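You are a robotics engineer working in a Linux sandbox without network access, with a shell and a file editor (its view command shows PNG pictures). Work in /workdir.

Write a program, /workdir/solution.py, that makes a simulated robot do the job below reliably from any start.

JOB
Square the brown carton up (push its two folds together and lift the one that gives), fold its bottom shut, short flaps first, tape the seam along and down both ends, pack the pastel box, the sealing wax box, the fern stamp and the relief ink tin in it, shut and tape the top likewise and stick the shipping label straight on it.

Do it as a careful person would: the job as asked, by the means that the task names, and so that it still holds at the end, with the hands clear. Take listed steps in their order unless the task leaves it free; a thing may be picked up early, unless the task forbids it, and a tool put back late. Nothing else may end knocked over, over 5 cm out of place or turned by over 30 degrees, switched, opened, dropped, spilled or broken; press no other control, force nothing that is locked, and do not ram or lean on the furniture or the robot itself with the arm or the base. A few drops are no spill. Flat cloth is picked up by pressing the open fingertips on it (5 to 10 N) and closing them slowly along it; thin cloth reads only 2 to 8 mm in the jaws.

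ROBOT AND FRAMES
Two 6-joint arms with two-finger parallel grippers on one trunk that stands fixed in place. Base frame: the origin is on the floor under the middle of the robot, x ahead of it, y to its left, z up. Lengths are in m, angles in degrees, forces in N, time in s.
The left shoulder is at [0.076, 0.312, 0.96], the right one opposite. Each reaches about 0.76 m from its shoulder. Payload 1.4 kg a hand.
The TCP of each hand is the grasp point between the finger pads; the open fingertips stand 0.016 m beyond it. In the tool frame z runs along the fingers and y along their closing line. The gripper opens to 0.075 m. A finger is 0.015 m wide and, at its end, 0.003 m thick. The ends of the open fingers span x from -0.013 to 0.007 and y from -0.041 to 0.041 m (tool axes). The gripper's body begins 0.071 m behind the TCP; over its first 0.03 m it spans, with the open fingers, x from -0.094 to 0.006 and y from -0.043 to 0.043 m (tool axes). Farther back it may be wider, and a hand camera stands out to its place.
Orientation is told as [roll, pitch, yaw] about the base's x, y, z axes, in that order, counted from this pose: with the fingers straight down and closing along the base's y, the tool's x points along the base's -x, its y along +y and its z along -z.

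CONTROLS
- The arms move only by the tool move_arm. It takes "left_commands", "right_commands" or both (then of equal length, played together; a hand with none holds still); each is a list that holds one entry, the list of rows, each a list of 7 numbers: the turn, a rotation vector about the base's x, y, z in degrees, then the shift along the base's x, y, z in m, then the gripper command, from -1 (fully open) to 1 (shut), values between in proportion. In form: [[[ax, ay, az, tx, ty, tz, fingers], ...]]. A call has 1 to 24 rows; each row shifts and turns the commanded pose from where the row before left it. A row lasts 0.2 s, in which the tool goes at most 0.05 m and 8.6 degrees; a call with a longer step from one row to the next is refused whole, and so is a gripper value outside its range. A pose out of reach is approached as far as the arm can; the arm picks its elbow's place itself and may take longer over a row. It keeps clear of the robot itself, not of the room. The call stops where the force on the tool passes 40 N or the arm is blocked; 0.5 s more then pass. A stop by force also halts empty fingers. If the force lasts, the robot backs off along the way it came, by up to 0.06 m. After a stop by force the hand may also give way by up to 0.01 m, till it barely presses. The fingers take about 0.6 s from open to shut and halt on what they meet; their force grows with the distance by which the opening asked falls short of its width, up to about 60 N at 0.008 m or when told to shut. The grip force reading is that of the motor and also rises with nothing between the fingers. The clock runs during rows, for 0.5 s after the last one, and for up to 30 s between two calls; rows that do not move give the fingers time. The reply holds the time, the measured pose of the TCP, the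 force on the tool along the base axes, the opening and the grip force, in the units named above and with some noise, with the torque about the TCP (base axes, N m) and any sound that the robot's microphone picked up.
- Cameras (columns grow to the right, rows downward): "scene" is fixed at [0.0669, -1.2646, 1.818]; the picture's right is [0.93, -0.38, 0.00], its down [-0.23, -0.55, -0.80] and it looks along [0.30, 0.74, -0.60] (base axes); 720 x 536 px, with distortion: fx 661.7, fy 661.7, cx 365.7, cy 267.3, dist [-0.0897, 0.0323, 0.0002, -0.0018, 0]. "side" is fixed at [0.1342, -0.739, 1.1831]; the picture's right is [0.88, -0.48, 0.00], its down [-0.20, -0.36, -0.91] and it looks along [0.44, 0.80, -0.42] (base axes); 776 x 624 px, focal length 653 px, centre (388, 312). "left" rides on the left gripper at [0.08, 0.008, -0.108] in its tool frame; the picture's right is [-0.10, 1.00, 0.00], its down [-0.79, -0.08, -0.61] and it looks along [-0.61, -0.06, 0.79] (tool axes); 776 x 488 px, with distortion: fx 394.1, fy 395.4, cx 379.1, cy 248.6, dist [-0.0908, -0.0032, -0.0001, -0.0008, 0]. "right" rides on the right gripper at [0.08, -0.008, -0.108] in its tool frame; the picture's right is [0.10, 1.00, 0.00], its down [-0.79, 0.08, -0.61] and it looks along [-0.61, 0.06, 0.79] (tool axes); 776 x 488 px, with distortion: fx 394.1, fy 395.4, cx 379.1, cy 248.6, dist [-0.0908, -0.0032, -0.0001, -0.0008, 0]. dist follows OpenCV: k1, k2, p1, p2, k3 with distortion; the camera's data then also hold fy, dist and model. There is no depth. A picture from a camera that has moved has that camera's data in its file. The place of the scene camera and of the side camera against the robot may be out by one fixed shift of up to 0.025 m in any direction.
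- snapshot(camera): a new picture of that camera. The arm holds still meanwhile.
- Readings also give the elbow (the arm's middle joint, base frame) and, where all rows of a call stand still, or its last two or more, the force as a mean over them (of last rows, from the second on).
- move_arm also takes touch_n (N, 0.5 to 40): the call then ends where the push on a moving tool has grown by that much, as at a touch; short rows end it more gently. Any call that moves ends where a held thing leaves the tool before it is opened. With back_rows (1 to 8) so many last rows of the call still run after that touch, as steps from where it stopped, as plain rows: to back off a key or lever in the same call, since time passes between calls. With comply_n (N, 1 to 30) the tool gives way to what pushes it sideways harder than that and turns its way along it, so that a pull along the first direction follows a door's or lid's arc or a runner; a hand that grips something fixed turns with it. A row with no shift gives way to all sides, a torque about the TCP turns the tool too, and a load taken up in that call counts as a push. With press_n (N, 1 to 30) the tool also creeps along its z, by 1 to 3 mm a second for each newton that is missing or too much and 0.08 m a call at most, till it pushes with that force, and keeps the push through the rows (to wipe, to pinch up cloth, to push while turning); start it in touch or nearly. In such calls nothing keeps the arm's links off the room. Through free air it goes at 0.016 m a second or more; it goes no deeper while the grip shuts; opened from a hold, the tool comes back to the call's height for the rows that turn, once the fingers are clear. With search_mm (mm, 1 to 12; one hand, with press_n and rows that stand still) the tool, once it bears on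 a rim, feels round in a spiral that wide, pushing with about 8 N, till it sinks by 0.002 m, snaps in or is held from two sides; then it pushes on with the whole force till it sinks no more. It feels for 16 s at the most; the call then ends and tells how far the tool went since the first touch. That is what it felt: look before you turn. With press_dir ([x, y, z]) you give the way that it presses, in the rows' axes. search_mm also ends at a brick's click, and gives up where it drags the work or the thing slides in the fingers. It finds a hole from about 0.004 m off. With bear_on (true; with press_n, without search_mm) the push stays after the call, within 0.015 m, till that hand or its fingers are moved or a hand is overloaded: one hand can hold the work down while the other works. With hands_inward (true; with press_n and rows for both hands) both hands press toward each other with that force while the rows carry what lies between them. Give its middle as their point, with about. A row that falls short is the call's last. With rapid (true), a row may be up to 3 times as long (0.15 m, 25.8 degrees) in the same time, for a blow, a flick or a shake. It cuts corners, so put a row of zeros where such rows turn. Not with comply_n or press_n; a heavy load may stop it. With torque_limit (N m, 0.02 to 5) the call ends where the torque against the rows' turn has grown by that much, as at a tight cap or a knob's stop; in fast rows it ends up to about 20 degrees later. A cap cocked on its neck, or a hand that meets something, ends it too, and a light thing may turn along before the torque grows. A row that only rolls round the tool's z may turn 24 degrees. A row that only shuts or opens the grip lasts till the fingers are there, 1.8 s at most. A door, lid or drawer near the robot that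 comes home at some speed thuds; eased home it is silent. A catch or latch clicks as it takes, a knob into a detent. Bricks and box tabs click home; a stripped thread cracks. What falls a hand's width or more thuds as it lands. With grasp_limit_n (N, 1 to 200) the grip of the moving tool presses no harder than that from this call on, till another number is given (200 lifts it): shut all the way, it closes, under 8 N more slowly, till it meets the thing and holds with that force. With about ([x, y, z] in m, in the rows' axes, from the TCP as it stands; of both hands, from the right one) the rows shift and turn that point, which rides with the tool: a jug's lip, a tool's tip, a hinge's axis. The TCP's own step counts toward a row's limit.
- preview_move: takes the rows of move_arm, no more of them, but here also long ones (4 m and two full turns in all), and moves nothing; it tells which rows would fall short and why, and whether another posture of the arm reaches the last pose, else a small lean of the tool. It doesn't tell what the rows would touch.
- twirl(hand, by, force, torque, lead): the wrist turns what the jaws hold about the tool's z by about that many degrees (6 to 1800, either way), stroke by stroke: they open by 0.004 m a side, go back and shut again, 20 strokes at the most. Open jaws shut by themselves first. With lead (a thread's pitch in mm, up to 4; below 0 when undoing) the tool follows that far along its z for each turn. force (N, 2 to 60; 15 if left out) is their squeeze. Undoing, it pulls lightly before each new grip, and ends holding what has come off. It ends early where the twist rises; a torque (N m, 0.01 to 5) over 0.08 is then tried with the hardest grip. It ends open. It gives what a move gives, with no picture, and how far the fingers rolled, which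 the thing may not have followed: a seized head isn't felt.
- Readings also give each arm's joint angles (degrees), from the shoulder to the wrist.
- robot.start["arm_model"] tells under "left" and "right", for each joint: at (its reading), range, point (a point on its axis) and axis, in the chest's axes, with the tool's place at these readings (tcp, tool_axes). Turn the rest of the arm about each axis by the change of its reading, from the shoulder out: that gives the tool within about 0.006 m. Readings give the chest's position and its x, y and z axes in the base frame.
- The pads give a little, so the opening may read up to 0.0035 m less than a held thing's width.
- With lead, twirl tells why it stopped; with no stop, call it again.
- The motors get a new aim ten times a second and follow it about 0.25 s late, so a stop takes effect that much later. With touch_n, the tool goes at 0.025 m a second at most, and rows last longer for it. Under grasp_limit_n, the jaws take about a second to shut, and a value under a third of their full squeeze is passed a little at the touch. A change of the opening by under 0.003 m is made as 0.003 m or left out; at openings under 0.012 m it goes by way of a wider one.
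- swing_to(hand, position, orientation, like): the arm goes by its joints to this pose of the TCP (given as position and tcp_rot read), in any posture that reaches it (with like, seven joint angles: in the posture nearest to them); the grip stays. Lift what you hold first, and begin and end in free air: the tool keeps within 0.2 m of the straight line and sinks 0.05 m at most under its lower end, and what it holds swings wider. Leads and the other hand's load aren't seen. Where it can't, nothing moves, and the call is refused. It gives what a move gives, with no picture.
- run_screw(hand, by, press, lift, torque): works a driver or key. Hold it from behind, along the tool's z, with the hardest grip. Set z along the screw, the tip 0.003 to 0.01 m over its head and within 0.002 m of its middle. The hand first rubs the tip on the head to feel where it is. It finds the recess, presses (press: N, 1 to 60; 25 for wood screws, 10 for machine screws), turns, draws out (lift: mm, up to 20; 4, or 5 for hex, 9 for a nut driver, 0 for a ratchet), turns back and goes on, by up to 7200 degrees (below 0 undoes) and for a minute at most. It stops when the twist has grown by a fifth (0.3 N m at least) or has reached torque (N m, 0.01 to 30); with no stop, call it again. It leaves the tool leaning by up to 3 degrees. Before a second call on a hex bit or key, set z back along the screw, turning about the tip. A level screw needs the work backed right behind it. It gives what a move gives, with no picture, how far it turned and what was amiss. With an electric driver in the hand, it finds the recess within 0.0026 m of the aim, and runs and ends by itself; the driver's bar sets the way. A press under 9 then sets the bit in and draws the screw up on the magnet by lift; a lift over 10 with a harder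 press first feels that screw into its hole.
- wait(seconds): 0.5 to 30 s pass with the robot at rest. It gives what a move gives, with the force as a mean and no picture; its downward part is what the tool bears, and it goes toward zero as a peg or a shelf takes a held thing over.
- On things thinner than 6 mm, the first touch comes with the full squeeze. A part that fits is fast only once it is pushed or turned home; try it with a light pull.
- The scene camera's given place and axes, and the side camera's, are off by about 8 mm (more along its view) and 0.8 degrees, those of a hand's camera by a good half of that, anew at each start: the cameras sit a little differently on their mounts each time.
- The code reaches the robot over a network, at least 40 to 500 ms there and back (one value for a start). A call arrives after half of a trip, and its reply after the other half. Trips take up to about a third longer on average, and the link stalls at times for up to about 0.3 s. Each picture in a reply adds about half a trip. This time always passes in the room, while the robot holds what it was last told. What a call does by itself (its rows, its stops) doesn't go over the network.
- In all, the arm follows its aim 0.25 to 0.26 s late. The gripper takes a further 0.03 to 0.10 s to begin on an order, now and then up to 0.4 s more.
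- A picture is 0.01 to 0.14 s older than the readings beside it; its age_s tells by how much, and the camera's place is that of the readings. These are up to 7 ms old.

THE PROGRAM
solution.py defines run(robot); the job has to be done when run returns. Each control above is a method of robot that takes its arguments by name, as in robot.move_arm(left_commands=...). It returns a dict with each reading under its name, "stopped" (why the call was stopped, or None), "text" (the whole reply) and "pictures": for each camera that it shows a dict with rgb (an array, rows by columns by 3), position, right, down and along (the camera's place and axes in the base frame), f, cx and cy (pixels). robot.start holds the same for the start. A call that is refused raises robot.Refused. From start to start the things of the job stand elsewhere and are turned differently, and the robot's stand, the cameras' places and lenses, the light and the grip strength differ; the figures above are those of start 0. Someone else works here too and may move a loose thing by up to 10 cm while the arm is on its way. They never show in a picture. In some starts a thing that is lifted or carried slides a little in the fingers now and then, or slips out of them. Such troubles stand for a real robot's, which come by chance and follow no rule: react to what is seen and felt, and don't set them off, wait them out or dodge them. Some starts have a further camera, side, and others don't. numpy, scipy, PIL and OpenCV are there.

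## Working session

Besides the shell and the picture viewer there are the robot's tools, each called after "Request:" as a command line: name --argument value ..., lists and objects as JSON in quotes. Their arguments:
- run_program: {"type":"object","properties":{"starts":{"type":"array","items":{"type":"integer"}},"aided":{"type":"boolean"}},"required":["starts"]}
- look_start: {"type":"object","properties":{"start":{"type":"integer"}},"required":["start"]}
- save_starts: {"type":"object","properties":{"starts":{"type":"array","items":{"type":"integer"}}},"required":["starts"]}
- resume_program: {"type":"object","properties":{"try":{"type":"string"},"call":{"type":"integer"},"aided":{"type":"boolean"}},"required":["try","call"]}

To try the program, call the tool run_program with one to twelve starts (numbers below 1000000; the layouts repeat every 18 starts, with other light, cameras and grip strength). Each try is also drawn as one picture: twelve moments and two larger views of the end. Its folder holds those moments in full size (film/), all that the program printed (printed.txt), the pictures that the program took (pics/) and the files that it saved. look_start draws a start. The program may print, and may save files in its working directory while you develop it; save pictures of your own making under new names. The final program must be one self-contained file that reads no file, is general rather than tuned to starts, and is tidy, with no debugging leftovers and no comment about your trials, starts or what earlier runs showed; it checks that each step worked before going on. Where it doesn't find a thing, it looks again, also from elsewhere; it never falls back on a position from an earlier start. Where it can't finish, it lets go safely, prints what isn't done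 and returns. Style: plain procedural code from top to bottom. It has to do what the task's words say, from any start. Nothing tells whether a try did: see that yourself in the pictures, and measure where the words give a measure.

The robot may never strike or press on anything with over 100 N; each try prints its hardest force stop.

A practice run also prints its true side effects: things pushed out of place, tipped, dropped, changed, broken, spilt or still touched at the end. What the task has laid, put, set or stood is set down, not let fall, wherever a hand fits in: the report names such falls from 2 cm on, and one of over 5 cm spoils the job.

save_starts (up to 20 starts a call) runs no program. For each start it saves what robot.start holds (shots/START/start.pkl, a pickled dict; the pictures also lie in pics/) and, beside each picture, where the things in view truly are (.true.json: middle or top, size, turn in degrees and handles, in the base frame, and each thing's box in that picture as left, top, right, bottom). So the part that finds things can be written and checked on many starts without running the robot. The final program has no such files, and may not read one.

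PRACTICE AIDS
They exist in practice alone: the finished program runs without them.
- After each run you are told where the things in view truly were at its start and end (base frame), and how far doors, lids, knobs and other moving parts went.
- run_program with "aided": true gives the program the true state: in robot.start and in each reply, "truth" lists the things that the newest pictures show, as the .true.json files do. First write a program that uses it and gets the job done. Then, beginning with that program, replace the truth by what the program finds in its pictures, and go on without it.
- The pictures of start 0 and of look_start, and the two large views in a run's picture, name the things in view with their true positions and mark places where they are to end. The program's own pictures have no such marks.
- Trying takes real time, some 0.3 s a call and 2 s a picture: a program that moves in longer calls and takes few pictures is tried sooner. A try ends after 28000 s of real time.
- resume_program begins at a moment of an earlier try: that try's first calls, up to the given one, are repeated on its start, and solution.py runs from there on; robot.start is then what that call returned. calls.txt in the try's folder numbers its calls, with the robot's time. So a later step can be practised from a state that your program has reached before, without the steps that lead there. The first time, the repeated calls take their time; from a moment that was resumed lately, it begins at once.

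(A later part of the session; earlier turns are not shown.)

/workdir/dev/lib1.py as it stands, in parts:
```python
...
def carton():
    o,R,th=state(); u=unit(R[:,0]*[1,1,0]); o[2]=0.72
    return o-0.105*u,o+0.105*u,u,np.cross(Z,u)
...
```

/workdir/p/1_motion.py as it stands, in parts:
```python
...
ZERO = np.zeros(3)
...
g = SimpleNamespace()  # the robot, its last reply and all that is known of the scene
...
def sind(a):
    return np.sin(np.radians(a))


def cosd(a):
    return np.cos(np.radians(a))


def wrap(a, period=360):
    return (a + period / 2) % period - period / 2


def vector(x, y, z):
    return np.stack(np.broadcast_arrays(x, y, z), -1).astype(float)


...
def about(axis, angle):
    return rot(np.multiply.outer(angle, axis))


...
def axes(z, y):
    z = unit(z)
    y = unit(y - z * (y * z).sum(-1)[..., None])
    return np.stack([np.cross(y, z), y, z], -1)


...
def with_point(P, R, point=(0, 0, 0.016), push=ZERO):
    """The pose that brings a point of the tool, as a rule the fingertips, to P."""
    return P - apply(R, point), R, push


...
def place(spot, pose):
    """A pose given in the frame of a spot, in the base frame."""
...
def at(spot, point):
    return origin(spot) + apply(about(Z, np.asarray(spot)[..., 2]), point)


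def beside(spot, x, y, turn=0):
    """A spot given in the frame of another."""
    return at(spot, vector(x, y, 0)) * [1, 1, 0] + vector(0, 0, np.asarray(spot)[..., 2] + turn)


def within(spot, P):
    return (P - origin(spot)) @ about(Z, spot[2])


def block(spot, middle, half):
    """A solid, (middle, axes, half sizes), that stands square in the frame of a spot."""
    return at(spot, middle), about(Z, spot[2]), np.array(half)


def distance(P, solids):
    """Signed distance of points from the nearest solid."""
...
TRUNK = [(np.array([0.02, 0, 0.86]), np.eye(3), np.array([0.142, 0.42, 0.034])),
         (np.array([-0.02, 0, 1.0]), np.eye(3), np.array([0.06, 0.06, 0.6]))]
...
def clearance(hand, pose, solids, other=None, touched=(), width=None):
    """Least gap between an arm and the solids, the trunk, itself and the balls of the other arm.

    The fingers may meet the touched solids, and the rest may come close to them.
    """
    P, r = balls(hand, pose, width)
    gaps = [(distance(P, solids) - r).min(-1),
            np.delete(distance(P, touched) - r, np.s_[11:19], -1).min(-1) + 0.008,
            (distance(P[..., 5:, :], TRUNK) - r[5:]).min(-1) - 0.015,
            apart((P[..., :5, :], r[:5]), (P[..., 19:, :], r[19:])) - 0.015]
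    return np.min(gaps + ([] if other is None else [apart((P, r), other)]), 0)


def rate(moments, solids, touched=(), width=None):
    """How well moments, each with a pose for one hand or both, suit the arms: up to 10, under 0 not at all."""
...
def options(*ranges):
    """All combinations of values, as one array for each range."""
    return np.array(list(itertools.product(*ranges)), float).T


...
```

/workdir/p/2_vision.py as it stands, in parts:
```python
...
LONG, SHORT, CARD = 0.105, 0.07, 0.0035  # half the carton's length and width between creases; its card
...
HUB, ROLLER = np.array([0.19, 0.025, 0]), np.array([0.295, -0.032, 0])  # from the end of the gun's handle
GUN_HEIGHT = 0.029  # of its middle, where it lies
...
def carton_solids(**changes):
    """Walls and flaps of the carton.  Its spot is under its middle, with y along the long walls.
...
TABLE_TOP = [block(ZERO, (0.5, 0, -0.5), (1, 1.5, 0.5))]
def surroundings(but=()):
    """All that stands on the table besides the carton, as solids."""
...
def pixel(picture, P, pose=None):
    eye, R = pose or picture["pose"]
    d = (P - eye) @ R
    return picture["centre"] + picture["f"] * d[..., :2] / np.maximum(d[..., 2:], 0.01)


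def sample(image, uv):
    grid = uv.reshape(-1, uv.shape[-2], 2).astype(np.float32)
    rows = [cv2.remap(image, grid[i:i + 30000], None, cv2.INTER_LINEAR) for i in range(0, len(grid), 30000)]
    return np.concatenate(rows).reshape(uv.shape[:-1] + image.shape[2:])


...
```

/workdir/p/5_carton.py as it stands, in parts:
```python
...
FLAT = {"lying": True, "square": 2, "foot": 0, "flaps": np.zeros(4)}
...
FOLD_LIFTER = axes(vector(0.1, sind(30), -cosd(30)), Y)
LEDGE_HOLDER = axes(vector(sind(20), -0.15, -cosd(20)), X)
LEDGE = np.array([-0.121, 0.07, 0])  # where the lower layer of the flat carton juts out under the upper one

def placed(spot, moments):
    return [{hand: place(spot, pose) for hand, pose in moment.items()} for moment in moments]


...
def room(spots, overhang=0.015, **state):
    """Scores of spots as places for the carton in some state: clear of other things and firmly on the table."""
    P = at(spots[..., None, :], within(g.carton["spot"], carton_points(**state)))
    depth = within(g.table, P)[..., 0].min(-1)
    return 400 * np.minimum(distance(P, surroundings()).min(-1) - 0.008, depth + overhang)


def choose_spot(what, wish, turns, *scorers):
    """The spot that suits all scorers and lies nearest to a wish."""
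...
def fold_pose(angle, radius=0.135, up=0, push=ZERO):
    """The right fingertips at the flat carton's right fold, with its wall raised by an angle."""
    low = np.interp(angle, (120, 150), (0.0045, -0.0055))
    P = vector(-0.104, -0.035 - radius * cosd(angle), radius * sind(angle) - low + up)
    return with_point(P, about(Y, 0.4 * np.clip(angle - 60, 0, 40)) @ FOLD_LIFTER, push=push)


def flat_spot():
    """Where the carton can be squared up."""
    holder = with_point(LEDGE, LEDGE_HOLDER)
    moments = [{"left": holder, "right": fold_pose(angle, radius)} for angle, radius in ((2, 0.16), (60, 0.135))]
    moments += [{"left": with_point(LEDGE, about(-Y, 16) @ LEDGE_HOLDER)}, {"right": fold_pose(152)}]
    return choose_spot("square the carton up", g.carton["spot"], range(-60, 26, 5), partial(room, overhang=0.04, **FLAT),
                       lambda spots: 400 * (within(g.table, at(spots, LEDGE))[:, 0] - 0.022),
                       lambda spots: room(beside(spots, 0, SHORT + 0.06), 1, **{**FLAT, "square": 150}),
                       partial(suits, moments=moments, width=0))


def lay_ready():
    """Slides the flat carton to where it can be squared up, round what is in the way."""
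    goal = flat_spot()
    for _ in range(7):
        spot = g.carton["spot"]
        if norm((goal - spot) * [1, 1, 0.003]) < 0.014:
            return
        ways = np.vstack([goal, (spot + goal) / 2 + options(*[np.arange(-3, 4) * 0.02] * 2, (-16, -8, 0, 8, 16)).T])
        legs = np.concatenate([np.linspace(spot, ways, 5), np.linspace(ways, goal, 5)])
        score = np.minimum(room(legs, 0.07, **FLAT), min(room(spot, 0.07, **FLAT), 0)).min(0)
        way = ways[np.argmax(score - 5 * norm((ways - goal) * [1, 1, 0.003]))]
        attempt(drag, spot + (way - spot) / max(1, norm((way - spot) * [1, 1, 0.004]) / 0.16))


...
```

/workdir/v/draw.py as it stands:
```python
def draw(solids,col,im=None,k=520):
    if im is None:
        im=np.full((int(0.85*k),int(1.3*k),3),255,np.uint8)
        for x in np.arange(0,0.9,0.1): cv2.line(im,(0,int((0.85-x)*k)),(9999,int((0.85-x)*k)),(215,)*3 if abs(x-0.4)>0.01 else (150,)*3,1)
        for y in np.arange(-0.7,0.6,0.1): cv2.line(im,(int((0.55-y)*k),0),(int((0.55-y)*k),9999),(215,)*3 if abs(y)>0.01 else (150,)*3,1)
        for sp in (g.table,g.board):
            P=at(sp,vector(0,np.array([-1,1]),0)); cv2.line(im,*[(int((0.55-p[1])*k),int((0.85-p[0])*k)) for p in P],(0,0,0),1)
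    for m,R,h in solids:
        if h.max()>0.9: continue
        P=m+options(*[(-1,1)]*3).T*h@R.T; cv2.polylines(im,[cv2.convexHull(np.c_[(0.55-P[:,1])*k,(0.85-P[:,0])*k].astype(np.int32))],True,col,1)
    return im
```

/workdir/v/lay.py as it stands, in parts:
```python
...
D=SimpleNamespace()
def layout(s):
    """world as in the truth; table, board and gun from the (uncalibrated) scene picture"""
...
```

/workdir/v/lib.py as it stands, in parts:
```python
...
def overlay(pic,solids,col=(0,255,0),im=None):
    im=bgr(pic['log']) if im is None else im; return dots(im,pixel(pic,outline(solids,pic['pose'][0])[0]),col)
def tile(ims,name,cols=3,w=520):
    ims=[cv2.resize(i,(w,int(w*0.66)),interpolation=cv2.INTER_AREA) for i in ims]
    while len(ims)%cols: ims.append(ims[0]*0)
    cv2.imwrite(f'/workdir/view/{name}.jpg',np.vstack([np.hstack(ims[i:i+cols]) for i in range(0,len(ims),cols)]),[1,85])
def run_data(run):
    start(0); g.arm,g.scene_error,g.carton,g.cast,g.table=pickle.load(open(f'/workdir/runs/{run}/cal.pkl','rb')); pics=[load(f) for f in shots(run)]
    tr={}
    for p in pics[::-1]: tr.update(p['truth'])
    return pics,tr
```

```bash
cd /workdir; python3 - <<'E'
s=open('/workdir/p/1_motion.py').read()
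s=s.replace("""(distance(P[..., 5:, :], TRUNK) - r[5:]).min(-1) - 0.015,""","""(distance(P, TRUNK) - r - np.clip(0.06 - 1.5 * r, -0.005, 0.013))[..., 5:].min(-1),""")
open('/workdir/p/1_motion.py','w').write(s)
E
cat > v/t8.py <<'E'
exec(open('/workdir/v/lay.py').read().split("if __name__")[0])
layout(0); g.goods={}
Ys=np.arange(-0.31,-0.1,0.04)
def holder(side,roll): return with_point(LEDGE, about(-Y,roll)@axes(vector(sind(20),-side,-cosd(20)),X))
def lifter(angle,radius,yaw,fw):
    p=fold_pose(angle,radius); tip=p[0]+0.016*p[1][:,2]
    return with_point(tip,about(Y, 0.4 * np.clip(angle - 60, 0, 40)) @ about(Z,yaw)@axes(vector(fw,sind(30),-cosd(30)),Y))
side=np.array([0.15,0.3,0.45,0.6]); yaw,fw=options((-30,-15,0,15,30),(-0.1,0,0.1,0.2))
for psi in (-30,-15,0,15):
    print('psi',psi,' y=',Ys)
    for x in np.arange(0.37,0.5,0.02):
        sp=vector(x,Ys,psi)[:,None]
        L=rate(placed(sp,[{'left':holder(side,r)} for r in (0,12)]),[],TABLE_TOP,0); Rr=rate(placed(sp,[{'right':lifter(a,r,yaw,fw)} for a,r in ((2,0.16),(60,0.135),(152,0.135))]),[],TABLE_TOP,0)
        i=(np.minimum(L,3)-side).argmax(1); j=(np.minimum(Rr,3)-0.02*abs(yaw)-2*abs(fw-0.1)).argmax(1)
        print(f'  {x:.2f}',' | '.join(f'{L[n,i[n]]:3.0f} {side[i[n]]:.2f} {Rr[n,j[n]]:3.0f} {yaw[j[n]]:3.0f} {fw[j[n]]:4.1f}' for n in range(len(Ys))))
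E
python3 v/t8.py
```

```text
psi -30  y= [-0.31 -0.27 -0.23 -0.19 -0.15 -0.11]
  0.37   6 0.30   4  30  0.0 |   6 0.30  -8  30  0.1 |   6 0.30 -16  30  0.2 |   6 0.30 -16  30  0.2 |   6 0.30 -16  30  0.2 |   6 0.30 -16  30  0.2
  0.39  10 0.15   4  30  0.0 |  10 0.15  -8  30  0.2 |  10 0.15 -16  15  0.2 |  10 0.15 -16  15  0.2 |  10 0.15 -16  15  0.2 |  10 0.15 -16  15  0.2
  0.41  10 0.15   6  30  0.0 |  10 0.15  -8  30  0.2 |  10 0.15 -14  30  0.2 |  10 0.15 -14  30  0.2 |  10 0.15 -14  30  0.2 |  10 0.15 -14  30  0.2
  0.43   6 0.15   4  30  0.1 |  10 0.15  -7  30 -0.1 |  10 0.15 -14  15  0.2 |  10 0.15 -14  15  0.2 |  10 0.15 -14  15  0.2 |  10 0.15 -14  15  0.2
  0.45   9 0.30  10  30  0.1 |  10 0.15  -0  30 -0.1 |  10 0.15  -4  30 -0.1 |  10 0.15  -4  30 -0.1 |  10 0.15  -4  30 -0.1 |  10 0.15  -4  30 -0.1
  0.47   4 0.30   4  15  0.0 |  10 0.15   8  30 -0.1 |  10 0.15   6  30 -0.1 |  10 0.15   6  30 -0.1 |  10 0.15   6  30 -0.1 |  10 0.15   6  30 -0.1
  0.49   4 0.45   5  15  0.1 |   8 0.15   5  30  0.1 |  10 0.15   7  15 -0.1 |  10 0.15   7  15 -0.1 |  10 0.15   7  15 -0.1 |  10 0.15   7  15 -0.1
psi -15  y= [-0.31 -0.27 -0.23 -0.19 -0.15 -0.11]
  0.37  -3 0.60   4   0  0.0 |  -3 0.60   4   0 -0.1 |  -3 0.60   4  30  0.0 |  -3 0.60 -12  30  0.2 |  -3 0.60 -14  15  0.2 |  -3 0.60 -14  15  0.2
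  0.39   4 0.45   4   0  0.0 |   4 0.45   4   0 -0.1 |   4 0.45   3  30  0.1 |   4 0.45  -7  30 -0.1 |   4 0.45  -7  30 -0.1 |   4 0.45  -7  30 -0.1
  0.41   9 0.30   6   0  0.0 |   5 0.15   5   0 -0.1 |   5 0.15   7  30  0.1 |   5 0.15   3  30 -0.1 |   5 0.15   3  30 -0.1 |   5 0.15   3  30 -0.1
  0.43   7 0.30   4   0  0.1 |  10 0.15   5   0  0.0 |  10 0.15  10  30  0.1 |  10 0.15   4  15 -0.1 |  10 0.15   4  15 -0.1 |  10 0.15   4  15 -0.1
  0.45   4 0.30  10   0  0.1 |   8 0.15   5   0  0.1 |  10 0.15   5  15  0.1 |  10 0.15   5   0 -0.1 |  10 0.15   5   0 -0.1 |  10 0.15   5   0 -0.1
  0.47   9 0.45  10   0  0.1 |   4 0.15  10   0  0.1 |  10 0.15   6   0  0.1 |  10 0.15   4   0  0.1 |  10 0.15   4   0  0.1 |  10 0.15   4   0  0.1
  0.49   5 0.45  10   0  0.1 |  10 0.30  10   0  0.1 |  10 0.15  10   0  0.1 |  10 0.15  10   0  0.1 |  10 0.15  10   0  0.1 |  10 0.15  10   0  0.1
psi 0  y= [-0.31 -0.27 -0.23 -0.19 -0.15 -0.11]
  0.37 -21 0.60   9   0  0.0 | -21 0.60   9   0  0.0 | -21 0.60   6   0  0.0 | -21 0.60   4  15  0.1 | -21 0.60   7  30  0.1 | -21 0.60   5  30  0.1
  0.39 -11 0.60  10   0  0.1 | -11 0.60   7   0  0.1 | -11 0.60   3   0  0.1 | -11 0.60   3   0  0.0 | -11 0.60   3  15  0.1 | -11 0.60   3  15  0.1
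  0.41  -1 0.60  10   0  0.1 |  -1 0.60  10   0  0.1 |  -1 0.60  10   0  0.1 |  -1 0.60   6   0  0.1 |  -1 0.60   5   0  0.1 |  -1 0.60   5   0  0.1
  0.43   6 0.45  10   0  0.1 |   5 0.30  10   0  0.1 |   4 0.15  10   0  0.1 |   4 0.15  10   0  0.1 |   4 0.15  10   0  0.1 |   4 0.15  10   0  0.1
  0.45  10 0.60  10   0  0.1 |   6 0.30  10   0  0.1 |   8 0.15  10   0  0.1 |  10 0.15  10   0  0.1 |  10 0.15  10   0  0.1 |  10 0.15  10   0  0.1
  0.47  10 0.60  10   0  0.1 |  10 0.45  10   0  0.1 |   4 0.15  10   0  0.1 |  10 0.15  10   0  0.1 |  10 0.15  10   0  0.1 |  10 0.15  10   0  0.1
  0.49   6 0.60  10   0  0.1 |  10 0.45  10   0  0.1 |  10 0.30  10   0  0.1 |  10 0.15  10   0  0.1 |  10 0.15  10   0  0.1 |  10 0.15  10   0  0.1
psi 15  y= [-0.31 -0.27 -0.23 -0.19 -0.15 -0.11]
  0.37 -28 0.30   3   0  0.1 | -28 0.30   3   0  0.1 | -28 0.30   3   0  0.1 | -28 0.30   3   0  0.1 | -28 0.30   3   0  0.1 | -28 0.30   3   0  0.1
  0.39 -23 0.15  10   0  0.1 | -22 0.30  10   0  0.1 | -19 0.15  10   0  0.1 | -19 0.15  10   0  0.1 | -19 0.15  10   0  0.1 | -19 0.15  10   0  0.1
  0.41 -14 0.60  10   0  0.1 | -13 0.45  10   0  0.1 | -12 0.30  10   0  0.1 |  -9 0.15  10   0  0.1 |  -9 0.15  10   0  0.1 |  -9 0.15  10   0  0.1
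  0.43  -4 0.60   4   0  0.1 |  -3 0.45  10   0  0.1 |  -2 0.30  10   0  0.1 |   1 0.15  10   0  0.1 |   1 0.15  10   0  0.1 |   1 0.15  10   0  0.1
  0.45  -6 0.60   4   0  0.2 |   6 0.60   9   0  0.1 |   7 0.45  10   0  0.1 |   8 0.30  10   0  0.1 |  10 0.15  10   0  0.1 |  10 0.15  10   0  0.1
  0.47 -12 0.60   8 -15  0.2 |  10 0.60   9   0  0.2 |  10 0.45  10   0  0.1 |  10 0.30  10   0  0.1 |  10 0.15  10   0  0.1 |  10 0.15  10   0  0.1
  0.49 -23 0.15   4 -30  0.1 |   7 0.60   4 -15  0.1 |  10 0.45   4   0  0.1 |  10 0.30  10   0  0.1 |  10 0.15  10   0  0.1 |  10 0.15  10   0  0.1
```

```bash
cd /workdir; python3 - <<'E'
s=open('/workdir/p/5_carton.py').read()
s=s.replace('''LEDGE_HOLDER = axes(vector(sind(20), -0.15, -cosd(20)), X)\n''','')
a=s.index('def flat_spot'); b=s.index('def lay_ready')
s=s[:a]+'''def ledge_pose(spot, shift=ZERO, roll=0, push=0):
    """The left fingertips at the flat carton's ledge, rolled back to let the upper layer rise."""
    R = axes(vector(sind(20), np.interp(spot[..., 1], (-0.3, -0.2), (-0.45, -0.15)), -cosd(20)), X)
    return place(spot, with_point(LEDGE + shift, about(-Y, roll) @ R, (0.006, 0, 0.016), -push * Z))


def flat_spot():
    """Where the carton can be squared up."""
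    def reach(spots):
        moments = [{"left": ledge_pose(spots, roll=roll), "right": place(spots, fold_pose(angle, radius))}
                   for angle, radius, roll in ((2, 0.16, 0), (60, 0.135, 13))]
        return rate(moments + [{"right": place(spots, fold_pose(150))}], surroundings(), TABLE_TOP, 0)

    return choose_spot("square the carton up", g.carton["spot"], range(-45, 26, 5), partial(room, overhang=0.04, **FLAT),
                       lambda spots: 400 * (within(g.table, at(spots, LEDGE))[:, 0] - 0.022),
                       lambda spots: room(beside(spots, 0, SHORT + 0.06), 1, **{**FLAT, "square": 150}), reach)


'''+s[b:]
open('/workdir/p/5_carton.py','w').write(s)
E
cat > v/t7.py <<'E'
exec(open('/workdir/v/lay.py').read().split("if __name__")[0]); exec(open('/workdir/v/draw.py').read())
ims=[]
for s in range(18):
    layout(s); im=draw(surroundings(),(0,0,200)); draw(carton_solids(),(150,150,150),im); g.goods={}; t=time.time()
    try: sp=flat_spot(); print(s,g.table.round(2),g.carton['spot'],'->',sp,round(D.plan,1),round(time.time()-t,1)); draw(carton_solids(spot=sp),(0,150,0),im)
    except Trouble as e: print(s,e,D.plan)
    cv2.putText(im,str(s),(5,30),0,1,(0,0,0),2); ims.append(im)
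tile(ims,'a',4,450)
E
python3 v/t7.py
```

```text
0 [ 0.36 -0.13  0.  ] [  0.515  -0.128 -21.   ] -> [  0.52  -0.14 -30.  ] 4.8 2.5
1 [ 0.26 -0.18 -1.  ] [ 0.437 -0.179 19.   ] -> [ 0.43 -0.18 10.  ] 0.1 2.6
2 [ 0.35 -0.29 -0.5 ] [ 0.49  -0.288 17.   ] -> [  0.48  -0.3  -15.  ] 1.9 2.6
3 [ 0.34 -0.32 -3.  ] [ 0.484 -0.331 -3.   ] -> [ 0.51 -0.18  5.  ] 4.7 3.1
4 no way within reach to square the carton up -6.260770648361095
5 [ 0.26 -0.11  0.  ] [ 0.417 -0.108 27.   ] -> [ 0.44 -0.1  15.  ] 5.0 2.7
6 [ 0.26 -0.19 -1.  ] [ 0.356 -0.196  5.   ] -> [ 0.45 -0.06 20.  ] 4.3 2.5
7 [ 0.31 -0.2  -0.5 ] [  0.479  -0.202 -33.   ] -> [ 0.47 -0.2   5.  ] 5.0 2.7
8 [ 0.31 -0.15 -0.5 ] [ 0.499 -0.149 27.   ] -> [ 0.48 -0.04 25.  ] 3.3 2.6
9 no way within reach to square the carton up -8.017536371006498
10 [ 0.26 -0.18  0.  ] [ 0.486 -0.185  5.   ] -> [ 0.44 -0.1  15.  ] 5.0 2.9
11 [ 0.22 -0.18 -1.  ] [ 0.358 -0.182 19.   ] -> [  0.4   -0.26 -10.  ] -2.8 2.6
12 no way within reach to square the carton up -6.256455672084364
13 [  0.24   0.02 -43.5 ] [  0.428  -0.153 -52.   ] -> [ 0.44 -0.08 -5.  ] 5.0 2.1
14 [ 0.31 -0.13 -1.  ] [ 0.5   -0.133  4.   ] -> [ 0.48 -0.06 10.  ] 4.8 2.7
15 no way within reach to square the carton up -8.759001608230085
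16 no way within reach to square the carton up -7.1361110999271045
17 no way within reach to square the carton up -5.932255261239247
```

View /workdir/view/a.jpg

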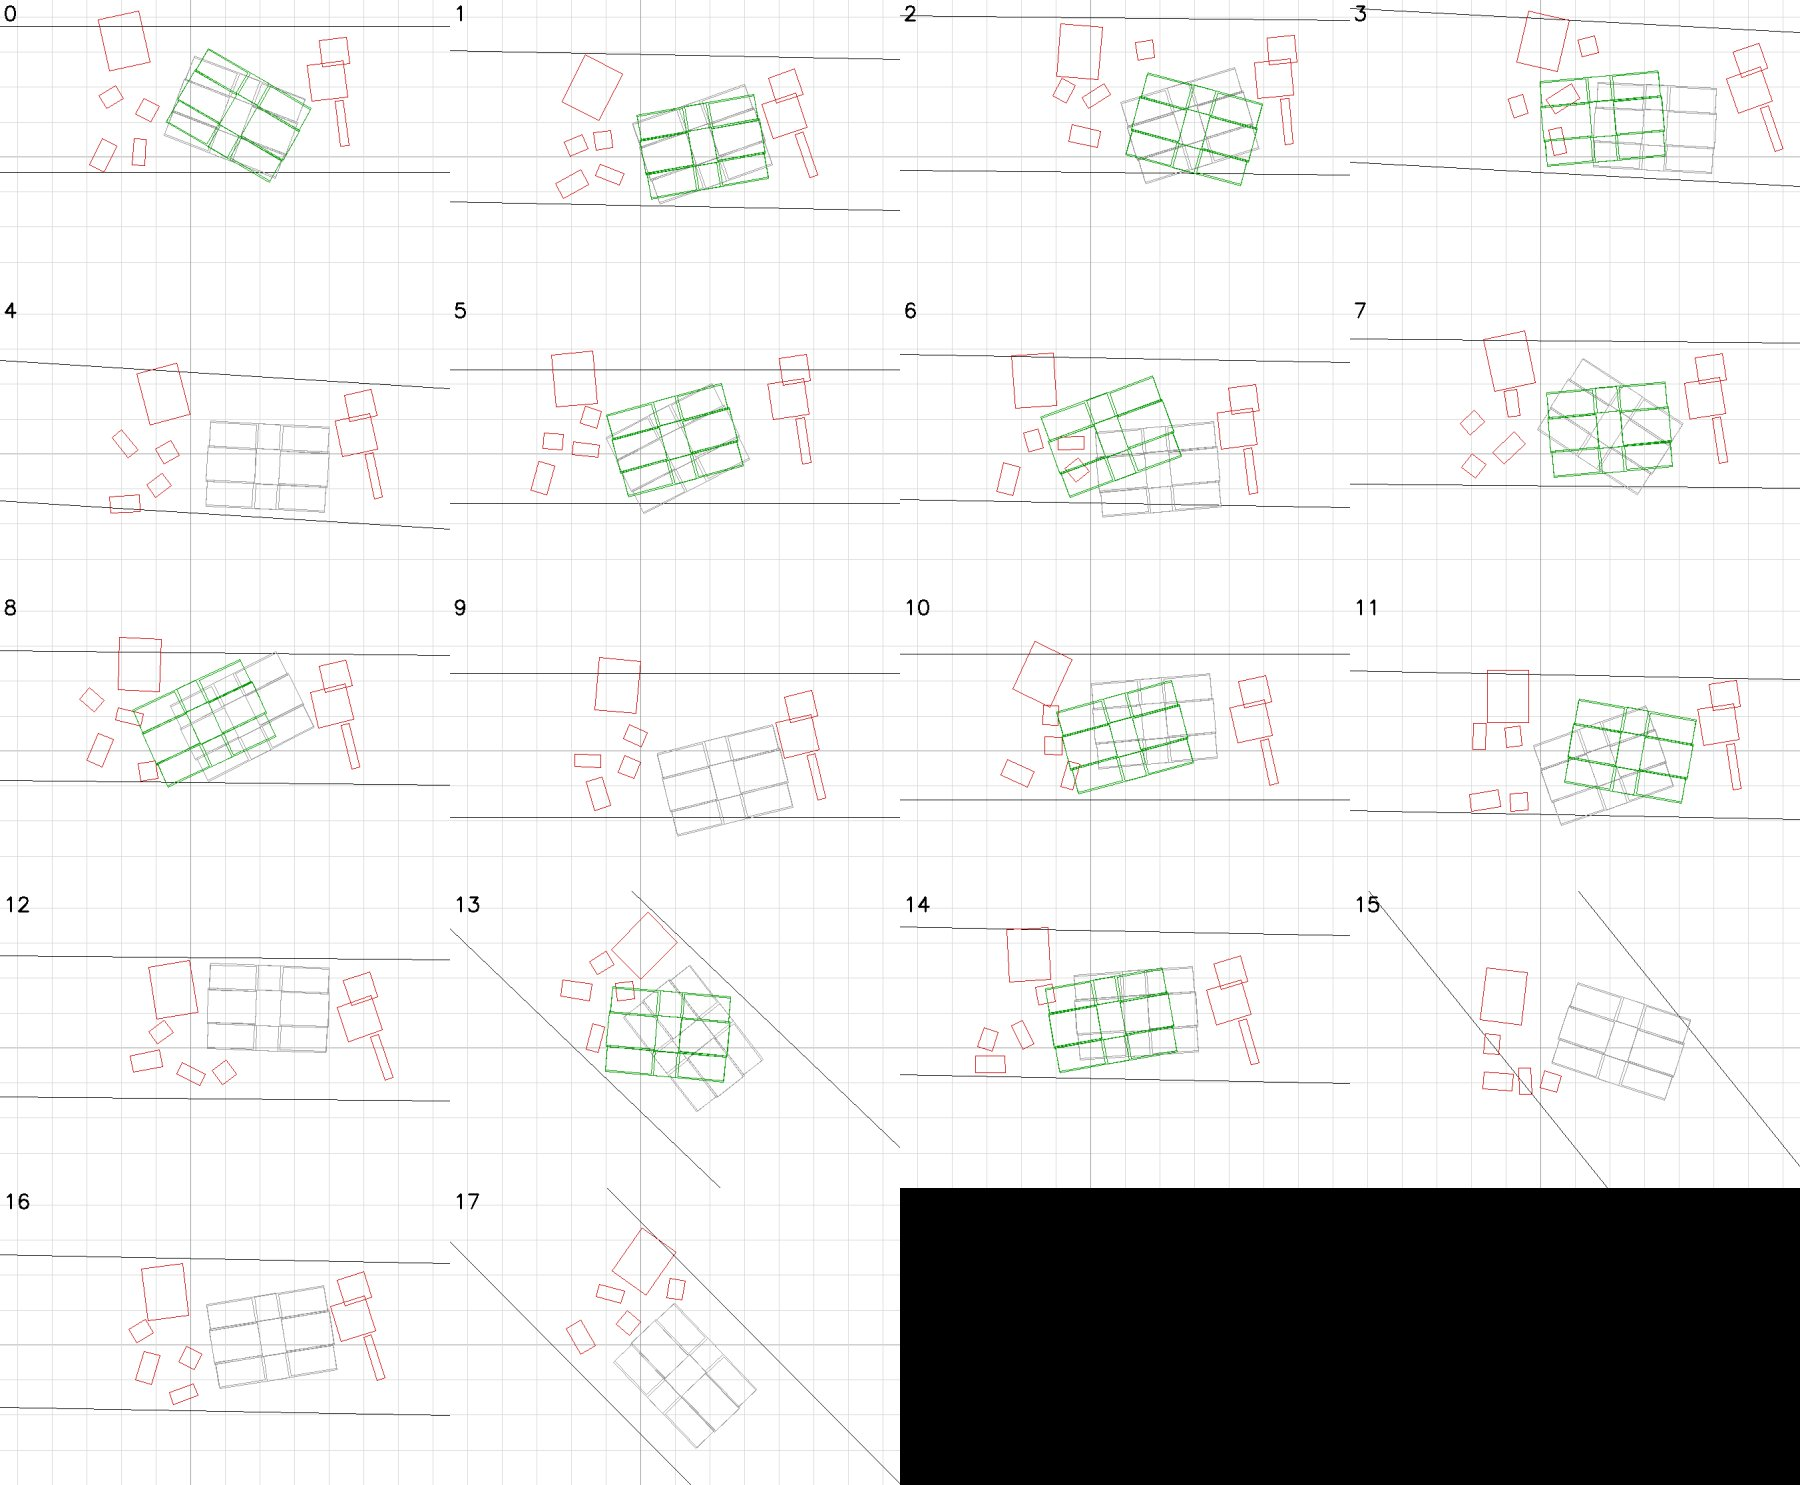

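```bash
cd /workdir; cat > v/t8.py <<'E'
exec(open('/workdir/v/lay.py').read().split("if __name__")[0])
layout(0); g.goods={}
def gp(spot,al,flip,hx,up=0): return place(spot,(vector(hx,0,GUN_HEIGHT-0.004+up),axes(vector(cosd(al),0,-sind(al)),flip*Y)))
Ys=np.arange(-0.62,-0.25,0.04); yaws=np.arange(-60,181,5.0)
for al in (80,):
  print('flipped al',al,Ys)
  for x in np.arange(0.28,0.62,0.04):
    o=[]
    for y in Ys:
        sp=beside(vector(x,y,yaws),*-HUB[:2])
        f=rate([{'right':gp(sp,al,-1,0.1,u)} for u in (0,0.06)],[],TABLE_TOP,0.06)
        n=rate([{'right':gp(sp[:,None],np.arange(40,91,10),1,0.09,u)} for u in (0,0.05)],[],TABLE_TOP,0.06).max(1)
        k=yaws[(f>1)&(n>1)]; o.append(f'{k.min():4.0f}..{k.max():3.0f}' if len(k) else '    .    ')
    print(f'{x:.2f}',' '.join(o))
print('natural')
for x in np.arange(0.2,0.62,0.04):
    o=[]
    for y in Ys:
        sp=beside(vector(x,y,yaws),*-HUB[:2])
        n=rate([{'right':gp(sp[:,None],np.arange(40,91,10),1,0.09,u)} for u in (0,0.05)],[],TABLE_TOP,0.06).max(1)
        k=yaws[(n>1)]; o.append(f'{k.min():4.0f}..{k.max():3.0f}' if len(k) else '    .    ')
    print(f'{x:.2f}',' '.join(o))
pics,tr=run_data('067_start12'); t=tr['shipping label']; sp=np.r_[t['centre'][:2],wrap(t['yaw']+90,180)]
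B=[block(sp,(0.03,0,0.038),(0.075,0.06,0.038))]; ims=[]
for p in pics:
    uv=pixel(p,at(sp,(0.02,0,0.04))[None])[0]
    if 90<uv[0]<680 and 70<uv[1]<420 and sample(p['open'],uv[None,None])[0,0]>0.5:
        im=overlay(p,B); ims.append(cv2.getRectSubPix(im,(330,220),tuple(map(float,uv))))
tile(ims[:8],'a',4,450)
E
python3 v/t8.py
```

```text
flipped al 80 [-0.62 -0.58 -0.54 -0.5  -0.46 -0.42 -0.38 -0.34 -0.3  -0.26]
0.28  -10.. 50  -10.. 55  -10.. 60   -5.. 60    5.. 70   25.. 75   40.. 85   55.. 90   60..100   65..110
0.32   -5.. 50   -5.. 60    0.. 65    0.. 70    5.. 75   20.. 80   30.. 85   45.. 95   50..105   50..110
0.36    0.. 45    0.. 60    5.. 70   10.. 70   10.. 80   15.. 85  -60.. 90  -60.. 95  -60..105  -60..110
0.40    5.. 40    5.. 50   10.. 65   15.. 75   20.. 80   20.. 85  -60.. 95  -60..100  -60..105  -60..110
0.44   10.. 35   10.. 45   15.. 55   20.. 70   20.. 80   25.. 90  -60.. 95  -60..100  -60..105  -60..110
0.48   15.. 25   15.. 35   20.. 45   25.. 55   25.. 65   30.. 75  -60.. 85  -60.. 95  -60..100  -60..105
0.52   15.. 20   20.. 30   25.. 40   25.. 50   30.. 55   35.. 65  -60.. 70  -60.. 80  -60.. 85  -60.. 90
0.56     .         .       25.. 30   30.. 40   35.. 45   35.. 55  -60.. 60  -60.. 65  -60.. 70  -60.. 75
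0.60     .         .         .       30.. 30   35.. 35   40.. 45  -60.. 50  -60.. 55  -60.. 60  -60.. 65
natural
0.20  -60.. 40  -40.. 40  -25.. 45  -15.. 50    5.. 55     .         .         .         .      100..110
0.24  -60.. 45  -40.. 50  -25.. 50  -15.. 55    5.. 60   30.. 70   60.. 75   65.. 85   65..100   70..110
0.28  -60.. 50  -40.. 55  -25.. 60  -15.. 60    0.. 70   15.. 75   25.. 85   40.. 90   50..100   60..110
0.32  -60.. 55  -50.. 60  -25.. 65  -15.. 70    0.. 75   10.. 80   20.. 85   30.. 95   45..105   50..110
0.36  -60.. 60  -60.. 65  -60.. 70  -60.. 70  -60.. 80  -60.. 85  -60.. 90  -60.. 95  -60..105  -60..110
0.40  -60.. 60  -60.. 70  -60.. 70  -60.. 75  -60.. 80  -60.. 85  -60.. 95  -60..100  -60..105  -60..110
0.44  -60.. 35  -60.. 60  -60.. 75  -60.. 80  -60.. 85  -60.. 90  -60.. 95  -60..100  -60..105  -60..110
0.48  -60.. 25  -60.. 35  -60.. 55  -60.. 80  -60.. 85  -60.. 90  -60.. 95  -60..100  -60..105  -60..110
0.52  -60.. 25  -60.. 30  -60.. 40  -60.. 50  -60.. 60  -60.. 75  -60.. 90  -60..105  -60..105  -60..110
0.56  -60.. 20  -60.. 30  -60.. 35  -60.. 40  -60.. 50  -60.. 55  -60.. 60  -60.. 65  -60.. 70  -60.. 75
0.60  -60.. 15  -60.. 25  -60.. 30  -60.. 35  -60.. 40  -60.. 50  -60.. 55  -60.. 60  -60.. 65  -60.. 65
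```

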